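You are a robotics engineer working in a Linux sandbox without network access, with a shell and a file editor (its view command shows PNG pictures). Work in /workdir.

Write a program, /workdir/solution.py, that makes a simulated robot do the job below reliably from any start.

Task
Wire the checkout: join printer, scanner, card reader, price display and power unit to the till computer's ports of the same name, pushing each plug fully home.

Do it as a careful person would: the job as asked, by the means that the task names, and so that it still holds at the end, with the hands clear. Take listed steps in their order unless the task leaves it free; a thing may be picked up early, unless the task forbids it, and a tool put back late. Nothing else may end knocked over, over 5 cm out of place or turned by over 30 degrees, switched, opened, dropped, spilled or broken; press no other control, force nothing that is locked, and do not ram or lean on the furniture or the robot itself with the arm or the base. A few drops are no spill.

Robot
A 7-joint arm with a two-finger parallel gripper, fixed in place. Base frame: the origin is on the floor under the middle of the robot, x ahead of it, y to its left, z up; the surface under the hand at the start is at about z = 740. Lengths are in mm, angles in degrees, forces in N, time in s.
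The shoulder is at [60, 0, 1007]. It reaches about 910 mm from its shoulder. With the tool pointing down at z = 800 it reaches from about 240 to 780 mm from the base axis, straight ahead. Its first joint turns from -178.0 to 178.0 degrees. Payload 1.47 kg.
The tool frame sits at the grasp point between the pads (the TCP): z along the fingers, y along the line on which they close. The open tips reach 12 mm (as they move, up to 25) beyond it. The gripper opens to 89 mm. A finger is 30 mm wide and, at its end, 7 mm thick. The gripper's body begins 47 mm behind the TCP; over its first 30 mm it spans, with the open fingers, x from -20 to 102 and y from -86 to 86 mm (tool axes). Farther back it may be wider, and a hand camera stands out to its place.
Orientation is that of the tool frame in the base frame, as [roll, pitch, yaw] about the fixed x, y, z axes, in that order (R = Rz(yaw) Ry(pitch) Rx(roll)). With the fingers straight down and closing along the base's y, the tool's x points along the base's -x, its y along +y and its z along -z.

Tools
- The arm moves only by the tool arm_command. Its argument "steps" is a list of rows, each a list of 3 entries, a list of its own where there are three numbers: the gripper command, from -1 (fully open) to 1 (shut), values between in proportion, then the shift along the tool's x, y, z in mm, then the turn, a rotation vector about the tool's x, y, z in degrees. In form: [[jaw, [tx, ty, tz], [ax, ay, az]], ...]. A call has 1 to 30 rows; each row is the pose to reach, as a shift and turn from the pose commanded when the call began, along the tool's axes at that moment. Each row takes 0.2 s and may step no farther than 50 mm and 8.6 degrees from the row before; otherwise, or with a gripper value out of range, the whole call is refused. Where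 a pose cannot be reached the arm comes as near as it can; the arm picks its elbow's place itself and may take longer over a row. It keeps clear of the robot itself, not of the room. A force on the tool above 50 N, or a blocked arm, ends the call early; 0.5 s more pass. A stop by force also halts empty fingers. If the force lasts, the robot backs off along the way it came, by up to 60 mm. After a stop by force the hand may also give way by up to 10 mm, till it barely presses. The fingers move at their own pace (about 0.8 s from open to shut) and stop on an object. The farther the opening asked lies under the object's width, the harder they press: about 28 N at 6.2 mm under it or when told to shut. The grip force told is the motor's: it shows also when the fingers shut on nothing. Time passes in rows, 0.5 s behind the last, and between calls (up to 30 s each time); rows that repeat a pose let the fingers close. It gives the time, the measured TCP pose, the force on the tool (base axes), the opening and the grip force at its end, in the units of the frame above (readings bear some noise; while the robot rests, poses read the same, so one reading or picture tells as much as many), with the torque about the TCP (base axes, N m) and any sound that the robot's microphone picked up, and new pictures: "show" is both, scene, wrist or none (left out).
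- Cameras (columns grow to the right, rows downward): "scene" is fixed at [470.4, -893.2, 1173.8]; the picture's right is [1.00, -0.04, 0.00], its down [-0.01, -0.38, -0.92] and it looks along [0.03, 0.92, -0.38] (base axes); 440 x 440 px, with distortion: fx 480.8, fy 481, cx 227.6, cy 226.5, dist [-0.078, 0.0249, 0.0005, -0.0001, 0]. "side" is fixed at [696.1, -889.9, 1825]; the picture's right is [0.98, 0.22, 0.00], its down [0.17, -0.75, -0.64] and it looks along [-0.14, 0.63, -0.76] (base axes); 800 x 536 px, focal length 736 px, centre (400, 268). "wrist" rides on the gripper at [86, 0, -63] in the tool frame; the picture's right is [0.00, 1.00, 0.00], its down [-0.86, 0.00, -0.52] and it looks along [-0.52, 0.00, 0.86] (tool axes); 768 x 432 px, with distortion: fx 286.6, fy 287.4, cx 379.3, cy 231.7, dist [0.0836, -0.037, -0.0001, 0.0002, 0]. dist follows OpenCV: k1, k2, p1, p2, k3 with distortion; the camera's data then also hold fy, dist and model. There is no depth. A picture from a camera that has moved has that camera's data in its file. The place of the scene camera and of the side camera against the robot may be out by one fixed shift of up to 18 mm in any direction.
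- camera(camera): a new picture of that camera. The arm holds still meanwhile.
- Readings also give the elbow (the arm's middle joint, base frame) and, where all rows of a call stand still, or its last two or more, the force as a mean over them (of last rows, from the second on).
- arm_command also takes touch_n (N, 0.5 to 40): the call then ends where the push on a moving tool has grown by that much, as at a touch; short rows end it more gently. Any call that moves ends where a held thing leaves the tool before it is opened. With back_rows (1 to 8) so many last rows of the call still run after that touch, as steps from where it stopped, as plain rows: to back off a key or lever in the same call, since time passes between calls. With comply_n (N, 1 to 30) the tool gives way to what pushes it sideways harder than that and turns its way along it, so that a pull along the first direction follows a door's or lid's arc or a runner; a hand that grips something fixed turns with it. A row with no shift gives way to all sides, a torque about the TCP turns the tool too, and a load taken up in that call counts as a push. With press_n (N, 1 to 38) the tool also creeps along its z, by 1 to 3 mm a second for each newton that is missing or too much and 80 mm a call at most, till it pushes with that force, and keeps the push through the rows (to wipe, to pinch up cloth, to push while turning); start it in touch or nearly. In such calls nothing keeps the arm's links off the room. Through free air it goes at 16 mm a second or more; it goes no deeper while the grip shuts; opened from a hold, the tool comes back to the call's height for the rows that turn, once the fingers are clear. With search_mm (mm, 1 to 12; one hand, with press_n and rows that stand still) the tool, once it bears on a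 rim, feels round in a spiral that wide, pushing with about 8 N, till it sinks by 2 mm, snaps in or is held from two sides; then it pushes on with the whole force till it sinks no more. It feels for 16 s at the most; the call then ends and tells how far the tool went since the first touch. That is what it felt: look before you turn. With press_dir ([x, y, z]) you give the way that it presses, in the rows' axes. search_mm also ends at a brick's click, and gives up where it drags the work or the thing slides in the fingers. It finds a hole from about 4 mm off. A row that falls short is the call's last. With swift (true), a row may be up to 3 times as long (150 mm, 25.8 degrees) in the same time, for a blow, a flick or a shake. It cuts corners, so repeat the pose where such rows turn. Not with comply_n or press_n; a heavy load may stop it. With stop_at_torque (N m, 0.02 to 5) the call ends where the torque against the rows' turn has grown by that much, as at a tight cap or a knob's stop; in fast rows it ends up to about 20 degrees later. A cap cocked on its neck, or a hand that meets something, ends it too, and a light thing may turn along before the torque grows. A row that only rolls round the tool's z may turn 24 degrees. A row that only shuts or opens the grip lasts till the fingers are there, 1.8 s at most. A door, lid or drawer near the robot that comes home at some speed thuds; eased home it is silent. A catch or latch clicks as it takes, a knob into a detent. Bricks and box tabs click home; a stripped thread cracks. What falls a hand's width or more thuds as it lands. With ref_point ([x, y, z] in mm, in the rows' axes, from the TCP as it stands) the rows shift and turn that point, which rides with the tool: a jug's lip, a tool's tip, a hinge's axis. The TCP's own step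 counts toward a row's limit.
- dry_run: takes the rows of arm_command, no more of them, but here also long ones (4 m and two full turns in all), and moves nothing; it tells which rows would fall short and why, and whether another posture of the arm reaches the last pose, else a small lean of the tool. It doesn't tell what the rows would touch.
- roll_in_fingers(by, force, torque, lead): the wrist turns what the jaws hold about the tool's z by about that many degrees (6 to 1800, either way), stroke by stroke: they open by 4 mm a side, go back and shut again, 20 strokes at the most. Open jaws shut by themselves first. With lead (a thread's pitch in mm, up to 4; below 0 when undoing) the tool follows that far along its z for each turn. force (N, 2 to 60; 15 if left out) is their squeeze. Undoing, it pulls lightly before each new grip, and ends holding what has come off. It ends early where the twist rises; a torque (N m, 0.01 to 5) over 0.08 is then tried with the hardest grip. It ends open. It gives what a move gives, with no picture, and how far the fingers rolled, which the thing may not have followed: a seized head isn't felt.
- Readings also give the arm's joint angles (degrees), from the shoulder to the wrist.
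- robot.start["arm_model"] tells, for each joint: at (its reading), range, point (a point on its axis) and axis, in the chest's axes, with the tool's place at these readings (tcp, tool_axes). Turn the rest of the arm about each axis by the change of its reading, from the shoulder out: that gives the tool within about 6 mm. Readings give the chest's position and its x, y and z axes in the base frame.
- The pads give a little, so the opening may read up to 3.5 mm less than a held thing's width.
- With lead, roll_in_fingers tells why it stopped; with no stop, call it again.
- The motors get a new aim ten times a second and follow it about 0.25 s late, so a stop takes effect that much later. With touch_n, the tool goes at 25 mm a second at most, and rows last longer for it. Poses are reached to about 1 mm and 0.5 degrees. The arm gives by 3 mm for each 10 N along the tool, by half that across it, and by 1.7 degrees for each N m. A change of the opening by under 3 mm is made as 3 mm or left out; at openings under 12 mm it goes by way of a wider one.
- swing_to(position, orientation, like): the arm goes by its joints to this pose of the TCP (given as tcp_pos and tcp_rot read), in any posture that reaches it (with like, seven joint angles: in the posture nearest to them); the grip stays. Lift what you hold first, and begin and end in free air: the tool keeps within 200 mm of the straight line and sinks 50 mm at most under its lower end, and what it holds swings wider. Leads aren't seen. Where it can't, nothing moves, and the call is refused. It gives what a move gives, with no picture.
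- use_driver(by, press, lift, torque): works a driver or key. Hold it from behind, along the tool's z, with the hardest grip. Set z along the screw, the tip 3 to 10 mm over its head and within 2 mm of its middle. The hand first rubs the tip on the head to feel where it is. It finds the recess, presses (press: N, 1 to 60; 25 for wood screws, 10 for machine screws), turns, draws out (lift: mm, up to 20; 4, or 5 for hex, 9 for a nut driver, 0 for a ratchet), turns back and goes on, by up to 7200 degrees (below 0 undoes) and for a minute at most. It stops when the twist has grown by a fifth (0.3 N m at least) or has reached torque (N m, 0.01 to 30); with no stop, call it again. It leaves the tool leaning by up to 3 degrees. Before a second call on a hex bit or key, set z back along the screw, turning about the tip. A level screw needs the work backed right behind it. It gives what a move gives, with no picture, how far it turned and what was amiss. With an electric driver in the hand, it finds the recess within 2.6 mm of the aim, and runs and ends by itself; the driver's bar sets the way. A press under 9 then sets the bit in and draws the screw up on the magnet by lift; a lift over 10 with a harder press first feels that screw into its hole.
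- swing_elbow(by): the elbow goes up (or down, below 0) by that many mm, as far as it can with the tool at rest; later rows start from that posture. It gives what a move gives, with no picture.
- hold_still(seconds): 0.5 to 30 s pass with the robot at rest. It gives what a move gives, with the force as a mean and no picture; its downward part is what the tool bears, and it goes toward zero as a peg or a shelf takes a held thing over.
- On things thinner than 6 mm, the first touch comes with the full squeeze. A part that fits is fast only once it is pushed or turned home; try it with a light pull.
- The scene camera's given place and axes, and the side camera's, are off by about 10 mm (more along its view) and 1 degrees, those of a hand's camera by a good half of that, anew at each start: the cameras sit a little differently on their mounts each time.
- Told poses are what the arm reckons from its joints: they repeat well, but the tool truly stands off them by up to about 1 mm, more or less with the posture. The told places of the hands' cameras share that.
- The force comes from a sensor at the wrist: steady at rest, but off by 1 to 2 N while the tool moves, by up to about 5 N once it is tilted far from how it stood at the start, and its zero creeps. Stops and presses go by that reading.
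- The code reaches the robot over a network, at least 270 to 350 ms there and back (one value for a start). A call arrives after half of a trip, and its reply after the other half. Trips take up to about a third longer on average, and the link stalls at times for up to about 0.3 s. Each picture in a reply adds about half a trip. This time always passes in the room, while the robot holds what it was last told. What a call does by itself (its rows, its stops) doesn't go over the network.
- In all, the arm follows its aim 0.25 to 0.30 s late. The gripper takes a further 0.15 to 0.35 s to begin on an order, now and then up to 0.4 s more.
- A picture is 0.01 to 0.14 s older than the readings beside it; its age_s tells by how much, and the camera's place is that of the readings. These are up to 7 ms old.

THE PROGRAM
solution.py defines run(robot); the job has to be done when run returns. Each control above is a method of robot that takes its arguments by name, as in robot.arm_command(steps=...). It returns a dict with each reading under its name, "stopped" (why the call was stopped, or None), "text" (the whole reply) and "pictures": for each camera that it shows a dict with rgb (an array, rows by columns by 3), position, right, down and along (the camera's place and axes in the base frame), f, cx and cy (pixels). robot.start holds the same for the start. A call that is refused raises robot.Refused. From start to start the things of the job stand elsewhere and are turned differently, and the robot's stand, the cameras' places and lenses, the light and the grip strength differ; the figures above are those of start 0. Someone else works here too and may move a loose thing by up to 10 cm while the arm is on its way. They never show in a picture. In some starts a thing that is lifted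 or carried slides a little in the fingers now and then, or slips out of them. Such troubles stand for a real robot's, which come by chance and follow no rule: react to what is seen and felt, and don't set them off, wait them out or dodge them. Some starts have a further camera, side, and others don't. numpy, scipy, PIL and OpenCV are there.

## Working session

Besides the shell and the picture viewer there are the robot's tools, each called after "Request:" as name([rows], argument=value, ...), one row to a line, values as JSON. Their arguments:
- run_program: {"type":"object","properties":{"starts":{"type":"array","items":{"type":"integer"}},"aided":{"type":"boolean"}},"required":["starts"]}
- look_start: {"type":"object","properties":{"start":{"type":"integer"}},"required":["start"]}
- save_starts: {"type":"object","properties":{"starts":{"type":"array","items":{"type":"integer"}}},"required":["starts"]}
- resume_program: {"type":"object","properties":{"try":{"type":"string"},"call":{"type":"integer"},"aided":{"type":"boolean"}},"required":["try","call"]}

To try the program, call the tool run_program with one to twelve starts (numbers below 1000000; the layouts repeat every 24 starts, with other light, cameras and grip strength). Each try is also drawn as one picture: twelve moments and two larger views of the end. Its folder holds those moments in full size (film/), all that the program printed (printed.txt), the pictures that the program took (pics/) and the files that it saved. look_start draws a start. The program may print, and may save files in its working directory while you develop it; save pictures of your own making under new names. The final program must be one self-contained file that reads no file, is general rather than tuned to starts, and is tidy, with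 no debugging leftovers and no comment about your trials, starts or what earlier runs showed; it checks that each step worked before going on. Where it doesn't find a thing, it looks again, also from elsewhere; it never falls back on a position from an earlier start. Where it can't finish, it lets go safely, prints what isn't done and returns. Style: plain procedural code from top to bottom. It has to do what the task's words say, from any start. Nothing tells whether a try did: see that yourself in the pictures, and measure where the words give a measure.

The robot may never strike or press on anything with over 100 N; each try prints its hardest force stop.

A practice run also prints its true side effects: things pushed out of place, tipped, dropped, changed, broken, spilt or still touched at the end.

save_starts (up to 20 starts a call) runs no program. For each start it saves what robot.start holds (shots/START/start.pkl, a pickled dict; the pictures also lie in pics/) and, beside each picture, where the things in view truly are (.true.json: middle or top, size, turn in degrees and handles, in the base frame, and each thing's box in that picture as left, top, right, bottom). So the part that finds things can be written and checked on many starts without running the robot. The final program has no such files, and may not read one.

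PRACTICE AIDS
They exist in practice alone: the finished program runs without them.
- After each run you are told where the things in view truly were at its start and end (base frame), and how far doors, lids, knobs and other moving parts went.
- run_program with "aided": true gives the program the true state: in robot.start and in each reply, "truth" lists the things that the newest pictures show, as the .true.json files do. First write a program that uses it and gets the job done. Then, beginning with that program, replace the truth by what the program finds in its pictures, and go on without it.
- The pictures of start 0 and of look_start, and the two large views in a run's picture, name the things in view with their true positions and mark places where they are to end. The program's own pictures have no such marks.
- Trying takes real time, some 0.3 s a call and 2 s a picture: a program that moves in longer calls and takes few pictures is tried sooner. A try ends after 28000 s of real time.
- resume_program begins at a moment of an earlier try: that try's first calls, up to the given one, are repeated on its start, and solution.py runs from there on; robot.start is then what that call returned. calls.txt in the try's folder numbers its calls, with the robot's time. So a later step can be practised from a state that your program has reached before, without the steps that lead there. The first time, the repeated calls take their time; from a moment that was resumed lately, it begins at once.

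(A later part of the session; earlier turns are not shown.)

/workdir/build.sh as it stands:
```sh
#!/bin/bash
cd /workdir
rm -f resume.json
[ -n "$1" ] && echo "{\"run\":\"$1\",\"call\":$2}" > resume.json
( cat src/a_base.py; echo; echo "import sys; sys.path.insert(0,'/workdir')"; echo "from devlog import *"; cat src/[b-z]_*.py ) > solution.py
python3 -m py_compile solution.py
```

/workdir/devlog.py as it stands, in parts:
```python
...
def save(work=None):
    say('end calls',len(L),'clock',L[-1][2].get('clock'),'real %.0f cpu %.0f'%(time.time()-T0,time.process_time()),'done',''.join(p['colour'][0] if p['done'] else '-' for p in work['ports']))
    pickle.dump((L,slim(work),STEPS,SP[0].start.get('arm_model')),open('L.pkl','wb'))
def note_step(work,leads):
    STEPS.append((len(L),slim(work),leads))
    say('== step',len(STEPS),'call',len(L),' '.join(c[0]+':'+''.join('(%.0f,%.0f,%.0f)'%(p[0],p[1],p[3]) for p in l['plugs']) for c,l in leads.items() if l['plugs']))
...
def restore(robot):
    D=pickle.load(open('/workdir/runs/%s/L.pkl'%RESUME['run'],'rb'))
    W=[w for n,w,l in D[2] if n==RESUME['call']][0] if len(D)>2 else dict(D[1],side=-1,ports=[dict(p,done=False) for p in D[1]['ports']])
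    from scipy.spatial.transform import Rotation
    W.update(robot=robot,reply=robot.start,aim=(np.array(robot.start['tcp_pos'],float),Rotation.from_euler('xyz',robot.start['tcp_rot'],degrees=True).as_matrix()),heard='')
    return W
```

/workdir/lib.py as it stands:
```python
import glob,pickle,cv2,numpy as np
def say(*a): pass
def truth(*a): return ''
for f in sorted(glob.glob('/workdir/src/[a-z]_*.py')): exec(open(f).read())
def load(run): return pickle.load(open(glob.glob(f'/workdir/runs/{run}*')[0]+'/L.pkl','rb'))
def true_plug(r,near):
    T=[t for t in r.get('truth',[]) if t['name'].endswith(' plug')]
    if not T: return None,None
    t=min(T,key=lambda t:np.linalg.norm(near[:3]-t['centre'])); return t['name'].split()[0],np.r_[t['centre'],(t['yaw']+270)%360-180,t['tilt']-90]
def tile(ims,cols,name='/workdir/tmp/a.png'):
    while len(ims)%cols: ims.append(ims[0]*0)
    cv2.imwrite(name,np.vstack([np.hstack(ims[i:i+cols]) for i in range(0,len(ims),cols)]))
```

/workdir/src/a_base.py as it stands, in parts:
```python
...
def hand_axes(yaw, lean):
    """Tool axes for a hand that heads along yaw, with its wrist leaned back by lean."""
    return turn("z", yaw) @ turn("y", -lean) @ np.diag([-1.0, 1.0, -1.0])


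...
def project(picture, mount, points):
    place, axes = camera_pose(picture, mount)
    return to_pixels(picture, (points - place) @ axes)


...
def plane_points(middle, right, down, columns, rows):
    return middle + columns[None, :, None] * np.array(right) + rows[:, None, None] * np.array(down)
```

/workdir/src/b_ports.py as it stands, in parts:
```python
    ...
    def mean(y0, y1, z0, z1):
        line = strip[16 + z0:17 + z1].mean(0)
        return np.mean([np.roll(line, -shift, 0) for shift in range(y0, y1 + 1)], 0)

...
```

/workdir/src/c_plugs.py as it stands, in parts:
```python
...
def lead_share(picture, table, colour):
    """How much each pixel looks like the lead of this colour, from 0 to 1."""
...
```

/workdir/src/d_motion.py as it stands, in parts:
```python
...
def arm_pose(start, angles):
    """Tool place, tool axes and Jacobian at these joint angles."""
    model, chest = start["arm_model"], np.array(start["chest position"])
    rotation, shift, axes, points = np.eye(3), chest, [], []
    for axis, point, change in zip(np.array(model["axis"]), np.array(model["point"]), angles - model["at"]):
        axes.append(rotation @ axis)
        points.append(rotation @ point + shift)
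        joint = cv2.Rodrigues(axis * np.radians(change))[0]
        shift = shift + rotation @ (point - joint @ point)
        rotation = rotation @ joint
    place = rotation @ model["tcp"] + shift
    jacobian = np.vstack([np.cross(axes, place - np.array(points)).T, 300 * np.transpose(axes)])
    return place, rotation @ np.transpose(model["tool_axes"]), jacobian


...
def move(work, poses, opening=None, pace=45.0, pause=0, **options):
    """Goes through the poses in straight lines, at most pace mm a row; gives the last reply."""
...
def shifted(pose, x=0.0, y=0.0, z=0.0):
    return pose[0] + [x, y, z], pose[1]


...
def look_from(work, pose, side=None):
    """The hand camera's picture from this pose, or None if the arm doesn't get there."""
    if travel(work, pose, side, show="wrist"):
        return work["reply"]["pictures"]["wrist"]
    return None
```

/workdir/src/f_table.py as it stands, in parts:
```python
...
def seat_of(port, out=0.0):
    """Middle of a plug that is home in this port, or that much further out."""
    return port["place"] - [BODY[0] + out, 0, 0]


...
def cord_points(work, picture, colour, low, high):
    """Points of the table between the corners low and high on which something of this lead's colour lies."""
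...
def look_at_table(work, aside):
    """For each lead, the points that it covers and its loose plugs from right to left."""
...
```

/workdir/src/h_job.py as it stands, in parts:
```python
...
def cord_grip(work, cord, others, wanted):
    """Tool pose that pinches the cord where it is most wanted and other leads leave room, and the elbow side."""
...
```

View /workdir/tmp/a.png

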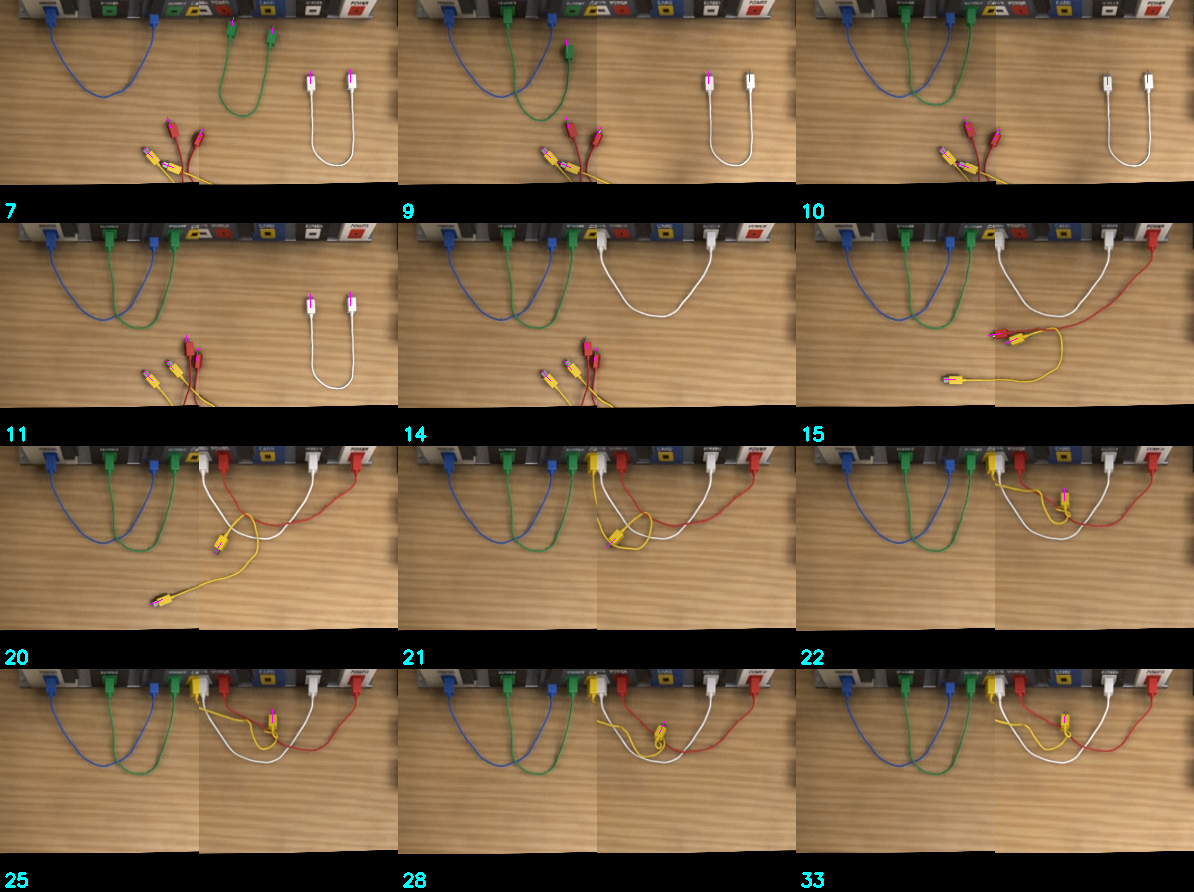

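```bash
cd /workdir && cat > t_ins.py <<'E'
import sys,re,glob
for d in sorted(sum([glob.glob(f'runs/{a}*') for a in sys.argv[1:]],[])):
    print(d, [l for l in open(d+'/log.txt') if l.startswith('ports')][0].strip()[:90])
    for blk in open(d+'/log.txt').read().split('== step')[1:]:
        if '  in ' not in blk: continue
        num=lambda s:[float(x) for x in re.findall(r'-?\d+\.?\d*',s)]
        col=re.search(r'plan (\w+)',blk).group(1)
        h=num(re.search(r'  hold (.*)',blk).group(1)); i=num(re.search(r'  in (.*)',blk).group(1))
        ps=[num(m) for m in re.findall(r'  push (.*)',blk)]
        g=re.findall(r'  gap \w+ (.*)',blk)
        err=[round(h[8+k]-h[12+k],1) for k in range(3)]+[round(h[11]-h[16])] if len(h)>12 else ''
        print(' ',blk.split()[0],col[0],'hy',h[5],'err',err,'in',i[0],i[3],'S' if 'first touch' in blk else '',' '.join('%g/%.0f'%(p[0],-p[3]) for p in ps[-4:]),'SNAP' if 'snap' in blk else 'NO',g[0][:14] if g else '')
E
python3 t_ins.py 014_start0 014_start5 014_start6 014_start20
```

```text
runs/014_start0 ports 18 [-3.8 -4.9 -9.3 -0.1 0.3 -0.1] [712.5 -68.5 770.6] [-420 -324 -223 -125 -79 -33 1
  4 w hy 2.1 err [3.5, 2.2, -0.9, 2] in 3.6 -6.1  1.9/10 1.4/12 0.9/14 -2.6/10 SNAP -0.50 0.98 1.1
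  5 w hy 1.7 err [3.6, 1.2, -0.6, 3] in 3.8 -7.2  1.7/13 1.3/16 0.6/19 -3/12 SNAP -0.32 0.93 1.1
  6 r hy 1.8 err [0.9, 1.8, 0.4, 0] in 4.8 -9.5  4.2/12 3.7/14 -0.6/9 SNAP 0.21 0.66 1.02
  7 r hy 1.8 err [0.5, 2.0, 1.1, 1] in 4.9 -0.6  4.9/11 4.4/13 2.1/9 0.3/10 SNAP -0.39 0.59 0.9
  8 b hy 1.8 err [2.7, 2.6, -0.2, 1] in 3.7 -8.2  1.9/12 1.8/13 1.2/16 -2.8/11 SNAP -0.26 0.49 0.8
  9 b hy 2.1 err [2.8, 2.7, -0.8, 1] in 5.2 -0.8  1.2/12 0.4/16 0.1/17 -3.4/12 SNAP -0.84 0.54 0.9
  10 y hy 1.5 err [-1.4, 1.4, 0.6, -1] in 5.6 -1.2  5.5/12 4.9/14 1.4/9 SNAP 5.88 0.41 0.98
  13 y hy 2.0 err [-1.1, 2.5, 0.1, 0] in 4.3 -9.8  4.1/11 3.4/13 2.8/17 -1.1/11 SNAP -0.25 0.37 0.8
  14 y hy 1.7 err [-2.6, 1.6, 1.4, 0] in 5.7 -0.2  5.6/11 5.3/14 5/16 1.1/10 SNAP 0.15 0.29 0.89
  17 g hy 2.0 err [0.7, 3.1, -0.4, 3] in 4.1 -8.1  3.5/11 3.1/13 2.9/15 -0.7/10 SNAP -0.82 0.46 0.8
  18 g hy 1.7 err [1.9, 2.9, 1.0, 2] in 7.7 -2.1 S 3.2/16 3.1/20 2.9/23 2.9/29 NO 
  19 g hy 1.7 err [0.6, 2.7, 0.9, 2] in 7.6 -1.5 S 3.6/22 3.7/25 3.7/28 3.5/33 NO 
  21 g hy 2.0 err [1.4, 3.2, 0.4, 3] in 3.6 -10.2  3.1/13 2.6/15 -0.2/11 SNAP -0.46 0.46 0.9
  22 y hy 1.6 err [-1.2, 3.0, 0.5, 0] in 5.0 -1.6  4.7/13 4.4/15 1/10 SNAP 0.97 0.32 0.90
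  23 y hy 1.7 err [0.0, 3.5, 0.1, 0] in 4.0 -10.2  3.2/13 3.1/16 2.8/17 -1/10 SNAP 0.02 0.34 0.88
runs/014_start20 ports 18 [0.6 -2.4 3.4 0.3 0.9 -0.3] [712.8 -71 771.6] [-422 -325 -225 -127 -81 -35 11 57 
  3 b hy -0.7 err [3.1, -0.6, 0.3, 2] in 3.2 -6.2  1.5/11 0.8/14 -1.5/10 -3.1/9 SNAP -1.10 0.54 0.9
  4 b hy -0.7 err [4.1, -0.4, -0.2, 1] in 3.3 -4.3  1.2/12 0.6/16 0.4/17 -3.6/11 SNAP -0.81 0.54 0.9
  7 g hy -0.4 err [3.2, -0.2, 0.2, 2] in 3.5 -6.1  2.1/11 1.5/13 0.8/16 -2.6/9 SNAP -0.66 0.54 0.9
  9 g hy -0.7 err [4.0, -1.3, 0.1, 2] in 3.2 -8.7  1.6/12 1/14 0.8/15 -3.2/11 SNAP -1.27 0.51 0.9
  11 w hy -0.6 err [2.7, -0.2, -0.3, 2] in 4.3 -8.2  3.2/9 1.9/13 1.7/14 -1.3/10 SNAP -0.08 0.98 1.1
  13 w hy -0.9 err [4.0, -0.8, -0.3, 2] in 3.2 -4.6  1.3/12 0.8/16 0.4/18 -3.5/11 SNAP -1.14 0.90 1.0
  14 r hy -0.5 err [2.3, 0.1, 0.4, 0] in 4.3 -8.0  2.4/12 2/12 1/16 -2.3/10 SNAP -0.73 0.68 1.0
  19 r hy -0.7 err [1.3, -0.3, 0.2, 0] in 4.3 -8.5  3.9/10 3.5/13 2.9/16 -1.2/9 SNAP -0.65 0.56 0.9
  20 y hy -0.6 err [1.2, -0.7, -0.3, 1] in 3.9 -6.2  2.2/15 1.8/17 -0.7/18 -2.3/14 SNAP -1.25 0.49 0.8
runs/014_start5 ports 18 [-0.7 3.7 0.6 -0.6 0.4 0.5] [712.3 130 770.6] [-222 -125 -25 74 120 166 212 258 3
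  3 b hy 0.3 err [3.2, -0.1, -1.0, 0] in 4.3 -5.3  2/12 1.7/15 1.4/18 -2.6/13 SNAP 0.46 0.44 0.89
  4 b hy 0.3 err [2.4, 0.0, -1.0, 2] in 4.2 -6.8  1.9/13 1.1/16 1/17 -2.7/12 SNAP -0.41 0.54 0.9
  7 r hy 0.0 err [0.8, 0.3, -1.0, 1] in 4.4 -7.9  4/10 3.1/13 2.9/14 -1.1/10 SNAP 0.10 0.78 1.07
  8 r hy 0.5 err [0.2, 0.3, -0.1, 1] in 4.8 -0.1  4.7/11 4.1/13 3.6/15 0/9 SNAP 0.23 0.68 1.02
  9 w hy 0.3 err [3.0, 0.6, -1.3, 3] in 4.0 -7.3  2.2/11 2/12 1/16 -2.6/10 SNAP -0.17 0.85 1.0
  10 w hy -0.1 err [1.5, 0.0, -0.3, 2] in 7.6 0.0 S 2.6/14 2.5/19 2.4/22 2.3/25 NO 
  11 w hy 0.0 err [5.2, 0.9, -1.3, 3] in 3.2 -4.2  0.3/15 -0.1/20 -0.3/21 -4.1/17 SNAP -0.85 1.00 1.2
  12 y hy 0.0 err [-0.1, 0.6, -0.2, 1] in 4.4 -8.3  3.4/12 3/14 -0/8 SNAP 0.24 0.54 0.93
  13 y hy 0.2 err [-1.5, 0.2, -0.1, 1] in 4.7 0.0  4.5/12 3.8/15 3.5/18 -0.4/13 SNAP -0.04 0.34 0.9
  14 g hy 0.2 err [2.0, 0.3, -1.1, 2] in 4.9 -8.0  1.8/21 -0.4/19 -0.6/24 -1.8/24 SNAP 0.04 0.54 0.92
  15 g hy 0.2 err [2.0, 0.8, -0.2, 2] in 4.5 -9.1  3.6/10 3.3/12 2.5/14 -1/9 SNAP -0.48 0.54 0.9
runs/014_start6 ports 19 [0.4 5.2 -1.6 0.4 -0.5 0] [712.2 -69.8 771.4] [-421 -324 -224 -126 -80 -34 12 58 
  3 b hy 0.6 err [3.1, 0.5, -0.5, 1] in 3.7 -3.8  1.3/13 0.6/15 0.6/16 -3.1/13 SNAP -1.00 0.56 0.9
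  4 b hy 0.9 err [2.5, 0.9, -1.0, 3] in 3.5 -7.1  2.1/11 1.7/13 0.9/16 -3/10 SNAP -0.92 0.54 0.9
  7 r hy 0.8 err [2.0, 0.9, -0.2, 1] in 3.9 -7.5  3.5/10 2.8/12 2.6/14 -0.9/9 SNAP 1.01 0.78 1.06
  8 r hy 0.8 err [1.2, 0.9, 0.5, 1] in 4.7 -6.7  3.8/10 3/12 2.6/14 -1.1/9 SNAP 0.63 0.76 1.06
  10 w hy 0.6 err [3.4, 0.5, -1.0, 2] in 3.1 -4.2  0.8/14 0.6/16 0.3/19 -3.8/15 SNAP -0.31 0.90 1.1
  11 w hy 0.8 err [3.1, 0.9, -0.1, 4] in 3.4 -4.3  1.5/10 1/12 0.3/14 -3.1/7 SNAP 0.61 0.90 1.19
  12 g hy 0.6 err [2.3, 1.0, -0.4, 2] in 4.3 -5.8  2.5/11 2.1/13 1.7/15 -1.9/10 SNAP -0.91 0.56 0.9
  13 g hy 0.8 err [2.3, 0.5, 0.1, 1] in 4.2 -7.3  3.2/9 2.6/11 1.5/14 -1.3/9 SNAP 0.23 0.63 0.95
  14 y hy 0.5 err [-0.4, 1.2, 0.3, 0] in 4.2 -6.3  2.9/12 2.7/15 2.5/16 -1.5/10 SNAP -0.77 0.54 0.9
  15 y hy 0.6 err [-0.4, 0.9, -0.4, 0] in 3.5 -6.3  3/9 2.2/12 1.8/14 -1.3/9 SNAP 0.83 0.54 0.93
```

```bash
cd /workdir && cat > t_zoom.py <<'E'
from lib import *
ims=[]
for s,yc in ((0,0),(5,340),(6,-90),(8,-100),(13,-10),(20,10)):
    L,W,S,_=load('014_start%d'%s)
    n,w,leads=S[1]
    pics=[r['pictures']['wrist'] for _,_,r in L[n-5:n] if 'wrist' in r.get('pictures',{}) and r['pictures']['wrist']['position'][2]>1000][-2:]
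    p=min(pics,key=lambda p:abs(p['position'][1]-yc))
    sc=1.35
    pts=plane_points(np.array([0,0,744.]),[0,1,0],[1,0,0],np.arange(yc+150,yc-150,-1/sc),np.arange(710,320,-1/sc))
    u=project(p,w['mount'],pts).astype(np.float32)
    im=cv2.remap(p['rgb'],u[...,0],u[...,1],cv2.INTER_CUBIC)
    im=np.clip(im*(170/np.median(im[...,0])),0,255).astype(np.uint8)[...,::-1].copy()
    cv2.putText(im,str(s),(4,20),0,0.6,(255,255,0),2); ims.append(im)
tile(ims,3)
E
python3 t_zoom.py
```

```text
(no output)
```

View /workdir/tmp/a.png

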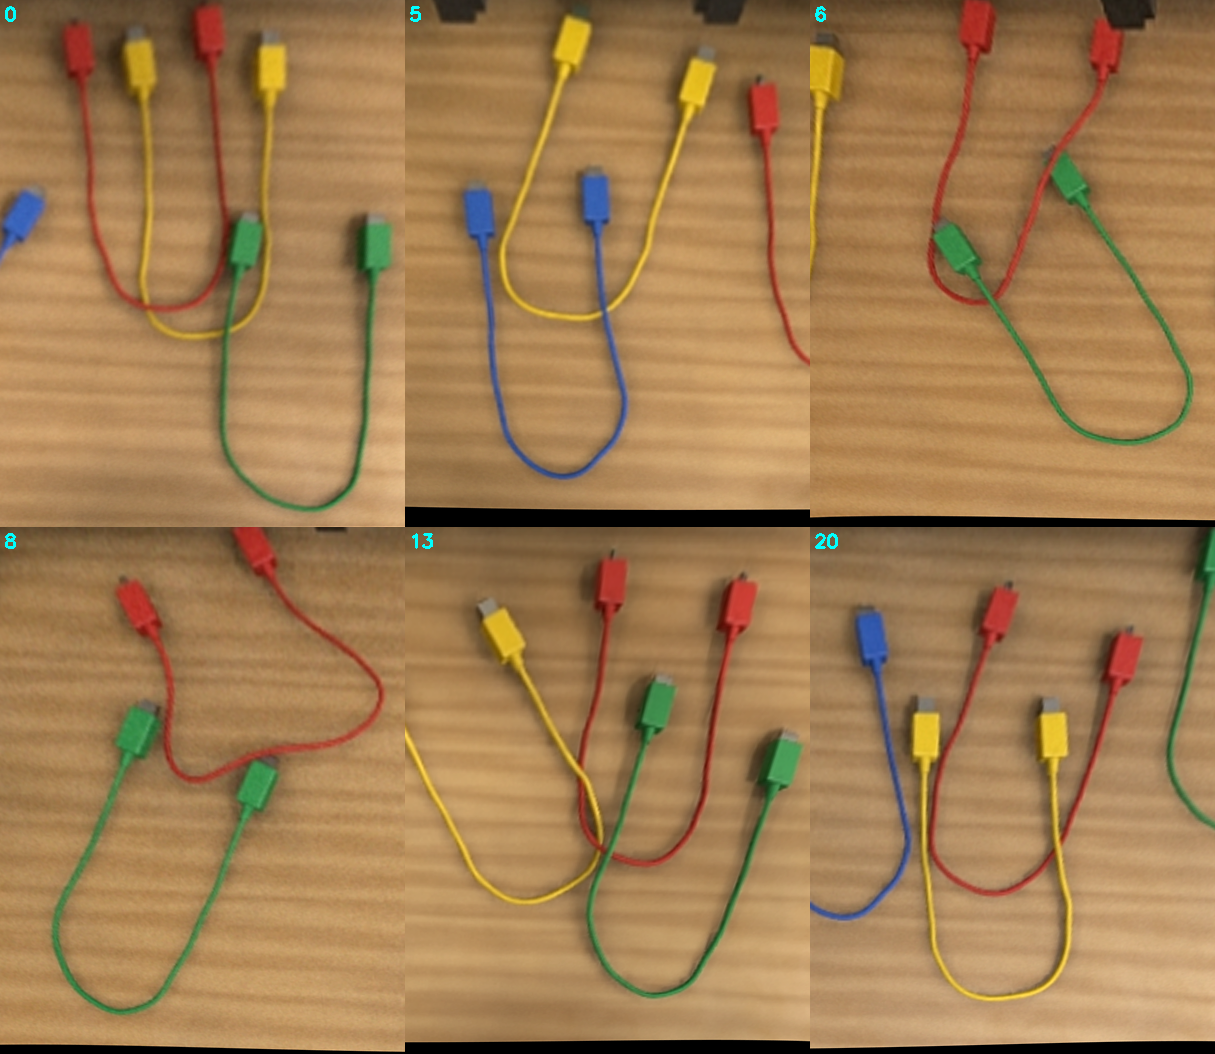

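```bash
cd /workdir && cat > src/z_exp.py <<'E'


def exp_lift(work, leads, colour, land, height, drag, pace, pause):
    cord = leads[colour]["cord"]
    mid = np.mean([p[:2] for p in leads[colour]["plugs"]], 0)
    far = np.min([np.linalg.norm(cord - p[:2], axis=1) for p in leads[colour]["plugs"]], 0)
    grip, side = cord_grip(work, cord, cKDTree(np.zeros((1, 2))), far)
    picture = look_from(work, shifted(grip, z=45), side)
    near = cord_points(work, picture, colour, grip[0][:2] - 12, grip[0][:2] + 13)
    grip = shifted(grip, *(near.mean(0) - grip[0][:2]))
    move(work, [shifted(grip, z=14)], 20.0, pace=15)
    move(work, [grip], pace=5, touch_n=4)
    move(work, [work["aim"]], 0.0)
    way = (mid - grip[0][:2]); reach = np.linalg.norm(way) + 15; way /= np.linalg.norm(way)
    say('lift', colour, grip[0], reach, work['reply']['grip_width'])
    up = [shifted(grip, *(way * reach * (1 - np.cos(a)) * 0.8), height * np.sin(a)) for a in np.radians([10, 25, 40, 55, 70, 90])]
    move(work, up, pace=pace, pause=pause, show="both")
    axes = hand_axes(90 * side, 0)
    z0 = grip[0][2]
    move(work, [(np.array([land[0], land[1], z0 + height]), axes)], pace=pace, pause=pause, show="both")
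    down = [(np.array([land[0] - reach * np.cos(a), land[1], z0 + 6 + min(height, reach * np.sin(a))]), axes) for a in np.radians([85, 70, 55, 40, 25, 10])]
    down += [(np.array([land[0] - reach - drag, land[1], z0 + 10]), axes), (np.array([land[0] - reach - drag, land[1], z0 + 3]), axes)]
    move(work, down, pace=pace)
    move(work, [work["aim"]], 20.0)
    move(work, [shifted(work["aim"], z=45)])


def run(robot):
    robot = Spy(robot)
    work = restore(robot)
    try:
        for args in (("blue", (600, 520), 260, 50, 15, 4), ("green", (620, 0), 260, 0, 15, 4), ("white", (640, -200), 260, 100, 15, 4),
                     ("red", (600, 130), 170, 50, 15, 0), ("yellow", (640, 330), 260, 100, 25, 0)):
            leads = look_at_table(work, 0); note_step(work, leads)
            exp_lift(work, leads, *args)
        note_step(work, look_at_table(work, 0))
    finally:
        save(work)
E
./build.sh 014_start5 18
```

```text
(no output)
```

Request:
resume_program(try="014_start5", call=18, aided=true)

```text
start 5: the program crashed; ended at 68 s after 5 calls; force stops 0; side effects: none; picture: runs/015_start5/film.png
truly, at the start (base frame, mm): blue lead middle [437.0, 378.0, 744.0]; blue plug middle [550.0, 433.0, 746.0], turned -84.0 degrees; blue plug middle [560.0, 348.0, 747.0], turned -87.0 degrees; green lead middle [534.0, -5.0, 743.0]; green plug middle [652.0, 29.0, 746.0], turned -90.0 degrees; green plug middle [651.0, -65.0, 746.0], turned -103.0 degrees; yellow lead middle [547.0, 359.0, 743.0]; yellow plug middle [676.0, 366.0, 746.0], turned -108.0 degrees; yellow plug middle [646.0, 274.0, 746.0], turned -108.0 degrees; white lead middle [544.0, -128.0, 743.0]; white plug middle [674.0, -116.0, 746.0], turned -101.0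 degrees; white plug middle [643.0, -205.0, 746.0], turned -111.0 degrees; red lead middle [513.0, 167.0, 743.0]; red plug middle [627.0, 225.0, 746.0], turned -85.0 degrees; red plug middle [636.0, 130.0, 746.0], turned -85.0 degrees
truly, at the end (base frame, mm): blue lead middle [437.0, 378.0, 744.0]; blue plug middle [550.0, 433.0, 746.0], turned -84.0 degrees; blue plug middle [560.0, 348.0, 747.0], turned -87.0 degrees; green lead middle [534.0, -5.0, 743.0]; green plug middle [652.0, 29.0, 746.0], turned -90.0 degrees; green plug middle [651.0, -65.0, 746.0], turned -103.0 degrees; yellow lead middle [547.0, 359.0, 743.0]; yellow plug middle [676.0, 366.0, 746.0], turned -108.0 degrees; yellow plug middle [646.0, 274.0, 746.0], turned -108.0 degrees; white lead middle [544.0, -128.0, 743.0]; white plug middle [674.0, -116.0, 746.0], turned -101.0 degrees; white plug middle [643.0, -205.0, 746.0], turned -111.0 degrees; red lead middle [513.0, 167.0, 743.0]; red plug middle [627.0, 225.0, 746.0], turned -85.0 degrees; red plug middle [636.0, 130.0, 746.0], turned -85.0 degrees
Traceback (most recent call last):
  File "solution.py", line 1091, in run
    exp_lift(work, leads, *args)
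    ~~~~~~~~^^^^^^^^^^^^^^^^^^^^
  File "solution.py", line 1063, in exp_lift
    grip, side = cord_grip(work, cord, cKDTree(np.zeros((1, 2))), far)
                 ~~~~~~~~~^^^^^^^^^^^^^^^^^^^^^^^^^^^^^^^^^^^^^^^^^^^^
  File "solution.py", line 872, in cord_grip
    for point in work["missed"]:
                 ~~~~^^^^^^^^^^
KeyError: 'missed'
```

```bash
cd /workdir && sed -i 's/^    work = restore(robot)$/    work = restore(robot); work["missed"] = []/' src/z_exp.py && ./build.sh 014_start5 18
```

```text
(no output)
```

Request:
resume_program(try="014_start5", call=18, aided=true)

```text
start 5: the program ran to its end; ended at 242 s after 77 calls; force stops 0; side effects: none; picture: runs/016_start5/film.png
truly, at the start (base frame, mm): blue lead middle [437.0, 378.0, 744.0]; blue plug middle [550.0, 433.0, 746.0], turned -84.0 degrees; blue plug middle [560.0, 348.0, 747.0], turned -87.0 degrees; green lead middle [534.0, -5.0, 743.0]; green plug middle [652.0, 29.0, 746.0], turned -90.0 degrees; green plug middle [651.0, -65.0, 746.0], turned -103.0 degrees; yellow lead middle [547.0, 359.0, 743.0]; yellow plug middle [676.0, 366.0, 746.0], turned -108.0 degrees; yellow plug middle [646.0, 274.0, 746.0], turned -108.0 degrees; white lead middle [544.0, -128.0, 743.0]; white plug middle [674.0, -116.0, 746.0], turned -101.0 degrees; white plug middle [643.0, -205.0, 746.0], turned -111.0 degrees; red lead middle [513.0, 167.0, 743.0]; red plug middle [627.0, 225.0, 746.0], turned -85.0 degrees; red plug middle [636.0, 130.0, 746.0], turned -85.0 degrees
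truly, at the end (base frame, mm): blue lead middle [699.0, 459.0, 800.0]; blue plug middle [600.0, 478.0, 748.0], turned -78.0 degrees; blue plug middle [601.0, 434.0, 746.0], turned -89.0 degrees; green lead middle [458.0, 4.0, 747.0]; green plug middle [583.0, 19.0, 746.0], turned -101.0 degrees; green plug middle [554.0, -22.0, 746.0], turned -79.0 degrees; yellow lead middle [407.0, 331.0, 743.0]; yellow plug middle [528.0, 362.0, 746.0], turned -94.0 degrees; yellow plug middle [528.0, 297.0, 746.0], turned -89.0 degrees; white lead middle [416.0, -199.0, 743.0]; white plug middle [531.0, -185.0, 746.0], turned -92.0 degrees; white plug middle [537.0, -215.0, 747.0], turned -90.0 degrees; red lead middle [410.0, 135.0, 743.0]; red plug middle [528.0, 188.0, 746.0], turned -88.0 degrees; red plug middle [529.0, 100.0, 746.0], turned -83.0 degrees; orange gum box middle [508.0, -360.0, 758.0], turned -92.0 degrees
```

```bash
cd /workdir && grep -v 'changed by' runs/016_start5/log.txt | cut -c1-200; python3 maps.py 016 0.5 3
```

```text
== step 1 call 5 b:(561,349,1)(550,434,7) g:(652,-65,-11)(653,29,1) y:(644,275,-18)(675,367,-18) w:(644,-206,-21)(675,-117,-11) r:(637,130,6)(628,226,6)
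lift blue [359.1 365.7 765.1] 212.94 3.40
  #12 [559.2, 443.5, 1024.7] F [0.4, -0.3, -0.7] w 2.70 out of reach, approached as far as the arm can: row 5 (row 5: the arm is stretched; short by 5.0 mm and 0.0 degrees)
  #13 [558.6, 445.6, 1023.3] F [0.4, 0.1, -0.4] w 2.70 out of reach, approached as far as the arm can: row 1 (row 1: the arm is stretched; short by 13.0 mm and 1.0 degrees)
  #15 [558.8, 444.8, 1024.4] F [0.2, 0.5, 0.1] w 20.10 out of reach, approached as far as the arm can: row 1 (row 1: the arm is stretched; short by 44.0 mm and 0.0 degrees)
== step 2 call 20 b:(603,436,-177)(602,481,-166) g:(653,-64,-11)(654,30,1) y:(644,275,-18)(675,367,-19) w:(644,-206,-21)(677,-116,-12) r:(638,132,6)(627,225,-3)
lift green [458.1 -14.5 765.1] 210.75 3.40
== step 3 call 34 b:(604,436,-177)(602,481,-164) g:(556,-21,12)(584,20,-11) y:(645,275,-19)(676,367,-18) w:(645,-206,-21)(676,-117,-11) r:(639,132,5)(628,225,-2)
lift white [471.8 -105.9 765.1] 211.65 3.40
== step 4 call 49 b:(604,436,-176)(603,481,-165) g:(556,-21,12)(584,20,-11) y:(645,275,-18)(676,367,-17) w:(538,-216,-2)(533,-186,-6) r:(638,132,6)(628,225,-1)
lift red [436.6 157.5 765.1] 212.38 3.40
== step 5 call 63 b:(603,435,-176)(602,480,-165) g:(556,-21,12)(584,20,-11) y:(644,275,-17)(675,366,-18) w:(538,-216,-3)(533,-186,-5) r:(530,102,7)(530,190,1)
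lift yellow [476.7 381.6 765.1] 208.08 3.40
== step 6 call 77 b:(603,436,-177)(602,481,-165) g:(556,-21,12)(584,20,-11) y:(526,297,1)(527,363,-2) w:(538,-216,-3)(533,-186,-5) r:(530,102,7)(528,188,1)
end calls 77 clock None real 169 cpu 8 done ----------
```

View /workdir/tmp/a.png

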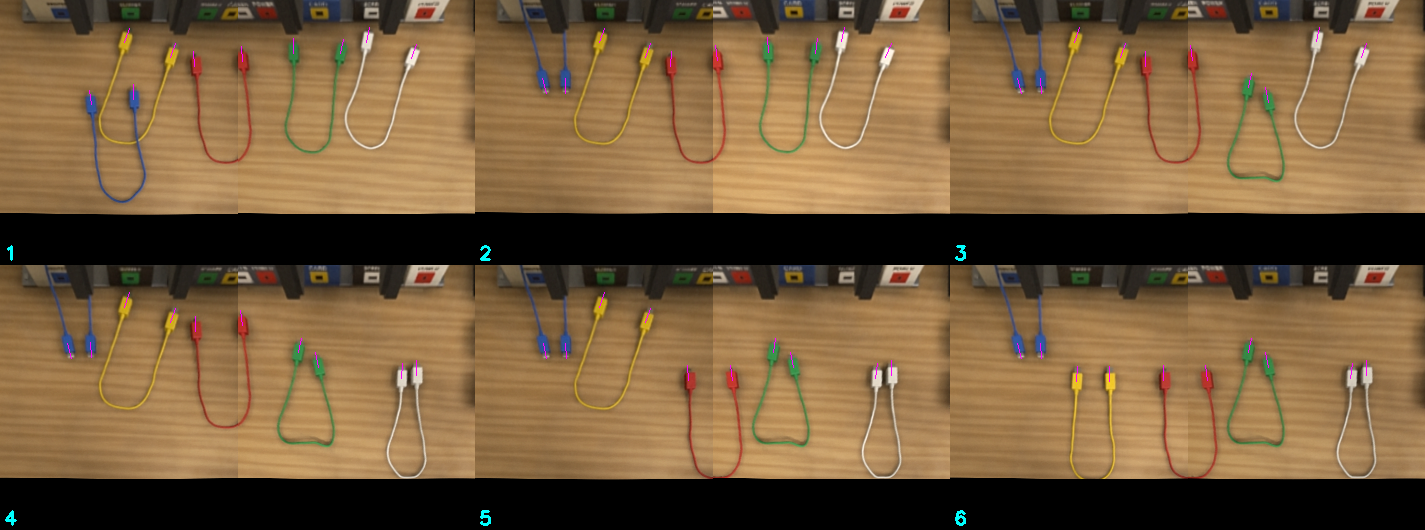

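```bash
cd /workdir && rm src/z_exp.py; grep -h -B1 'cord False' runs/014_start8/log.txt | cut -c1-90; python3 -c "
from lib import *
L,W,S,M=load('014_start0')
ims=[]
ks=[k for k in range(186,197) if 'wrist' in L[k-1][2].get('pictures',{})]; print(ks)
p=L[ks[0]-1][2]['pictures']['wrist']
port=W['ports'][5]
u=project(p,W['mount'],seat_of(port)).astype(int); print(u)
sh=lead_share(p,W['table_colour'],'yellow')
box=np.s_[max(0,u[1]-110):u[1]+70,u[0]-100:u[0]+100]
a=cv2.resize(p['rgb'][box][::-1,::-1,::-1],None,fx=2.5,fy=2.5); b=cv2.resize(np.repeat((sh[box][::-1,::-1,None]*255).astype(np.uint8),3,2),None,fx=2.5,fy=2.5)
tile([a,b],2)
"
```

```text
  #241 [465.3, -25.6, 778.3] F [-0.1, -1.0, 0.0] w 20.00 stopped in row 2: the force on th
  cord False 20.00
--
  #252 [434.5, -246.7, 778.2] F [0.0, -0.7, 0.1] w 20.00 stopped in row 2: the force on th
  cord False 20.00
--
  #295 [468.0, -27.9, 777.9] F [0.1, -0.7, -0.2] w 20.00 stopped in row 2: the force on th
  cord False 20.00
--
  #350 [468.0, -31.3, 778.1] F [0.3, -0.9, -0.2] w 20.30 stopped in row 2: the force on th
  cord False 20.30
[189, 192, 194, 195]
[385 246]
```

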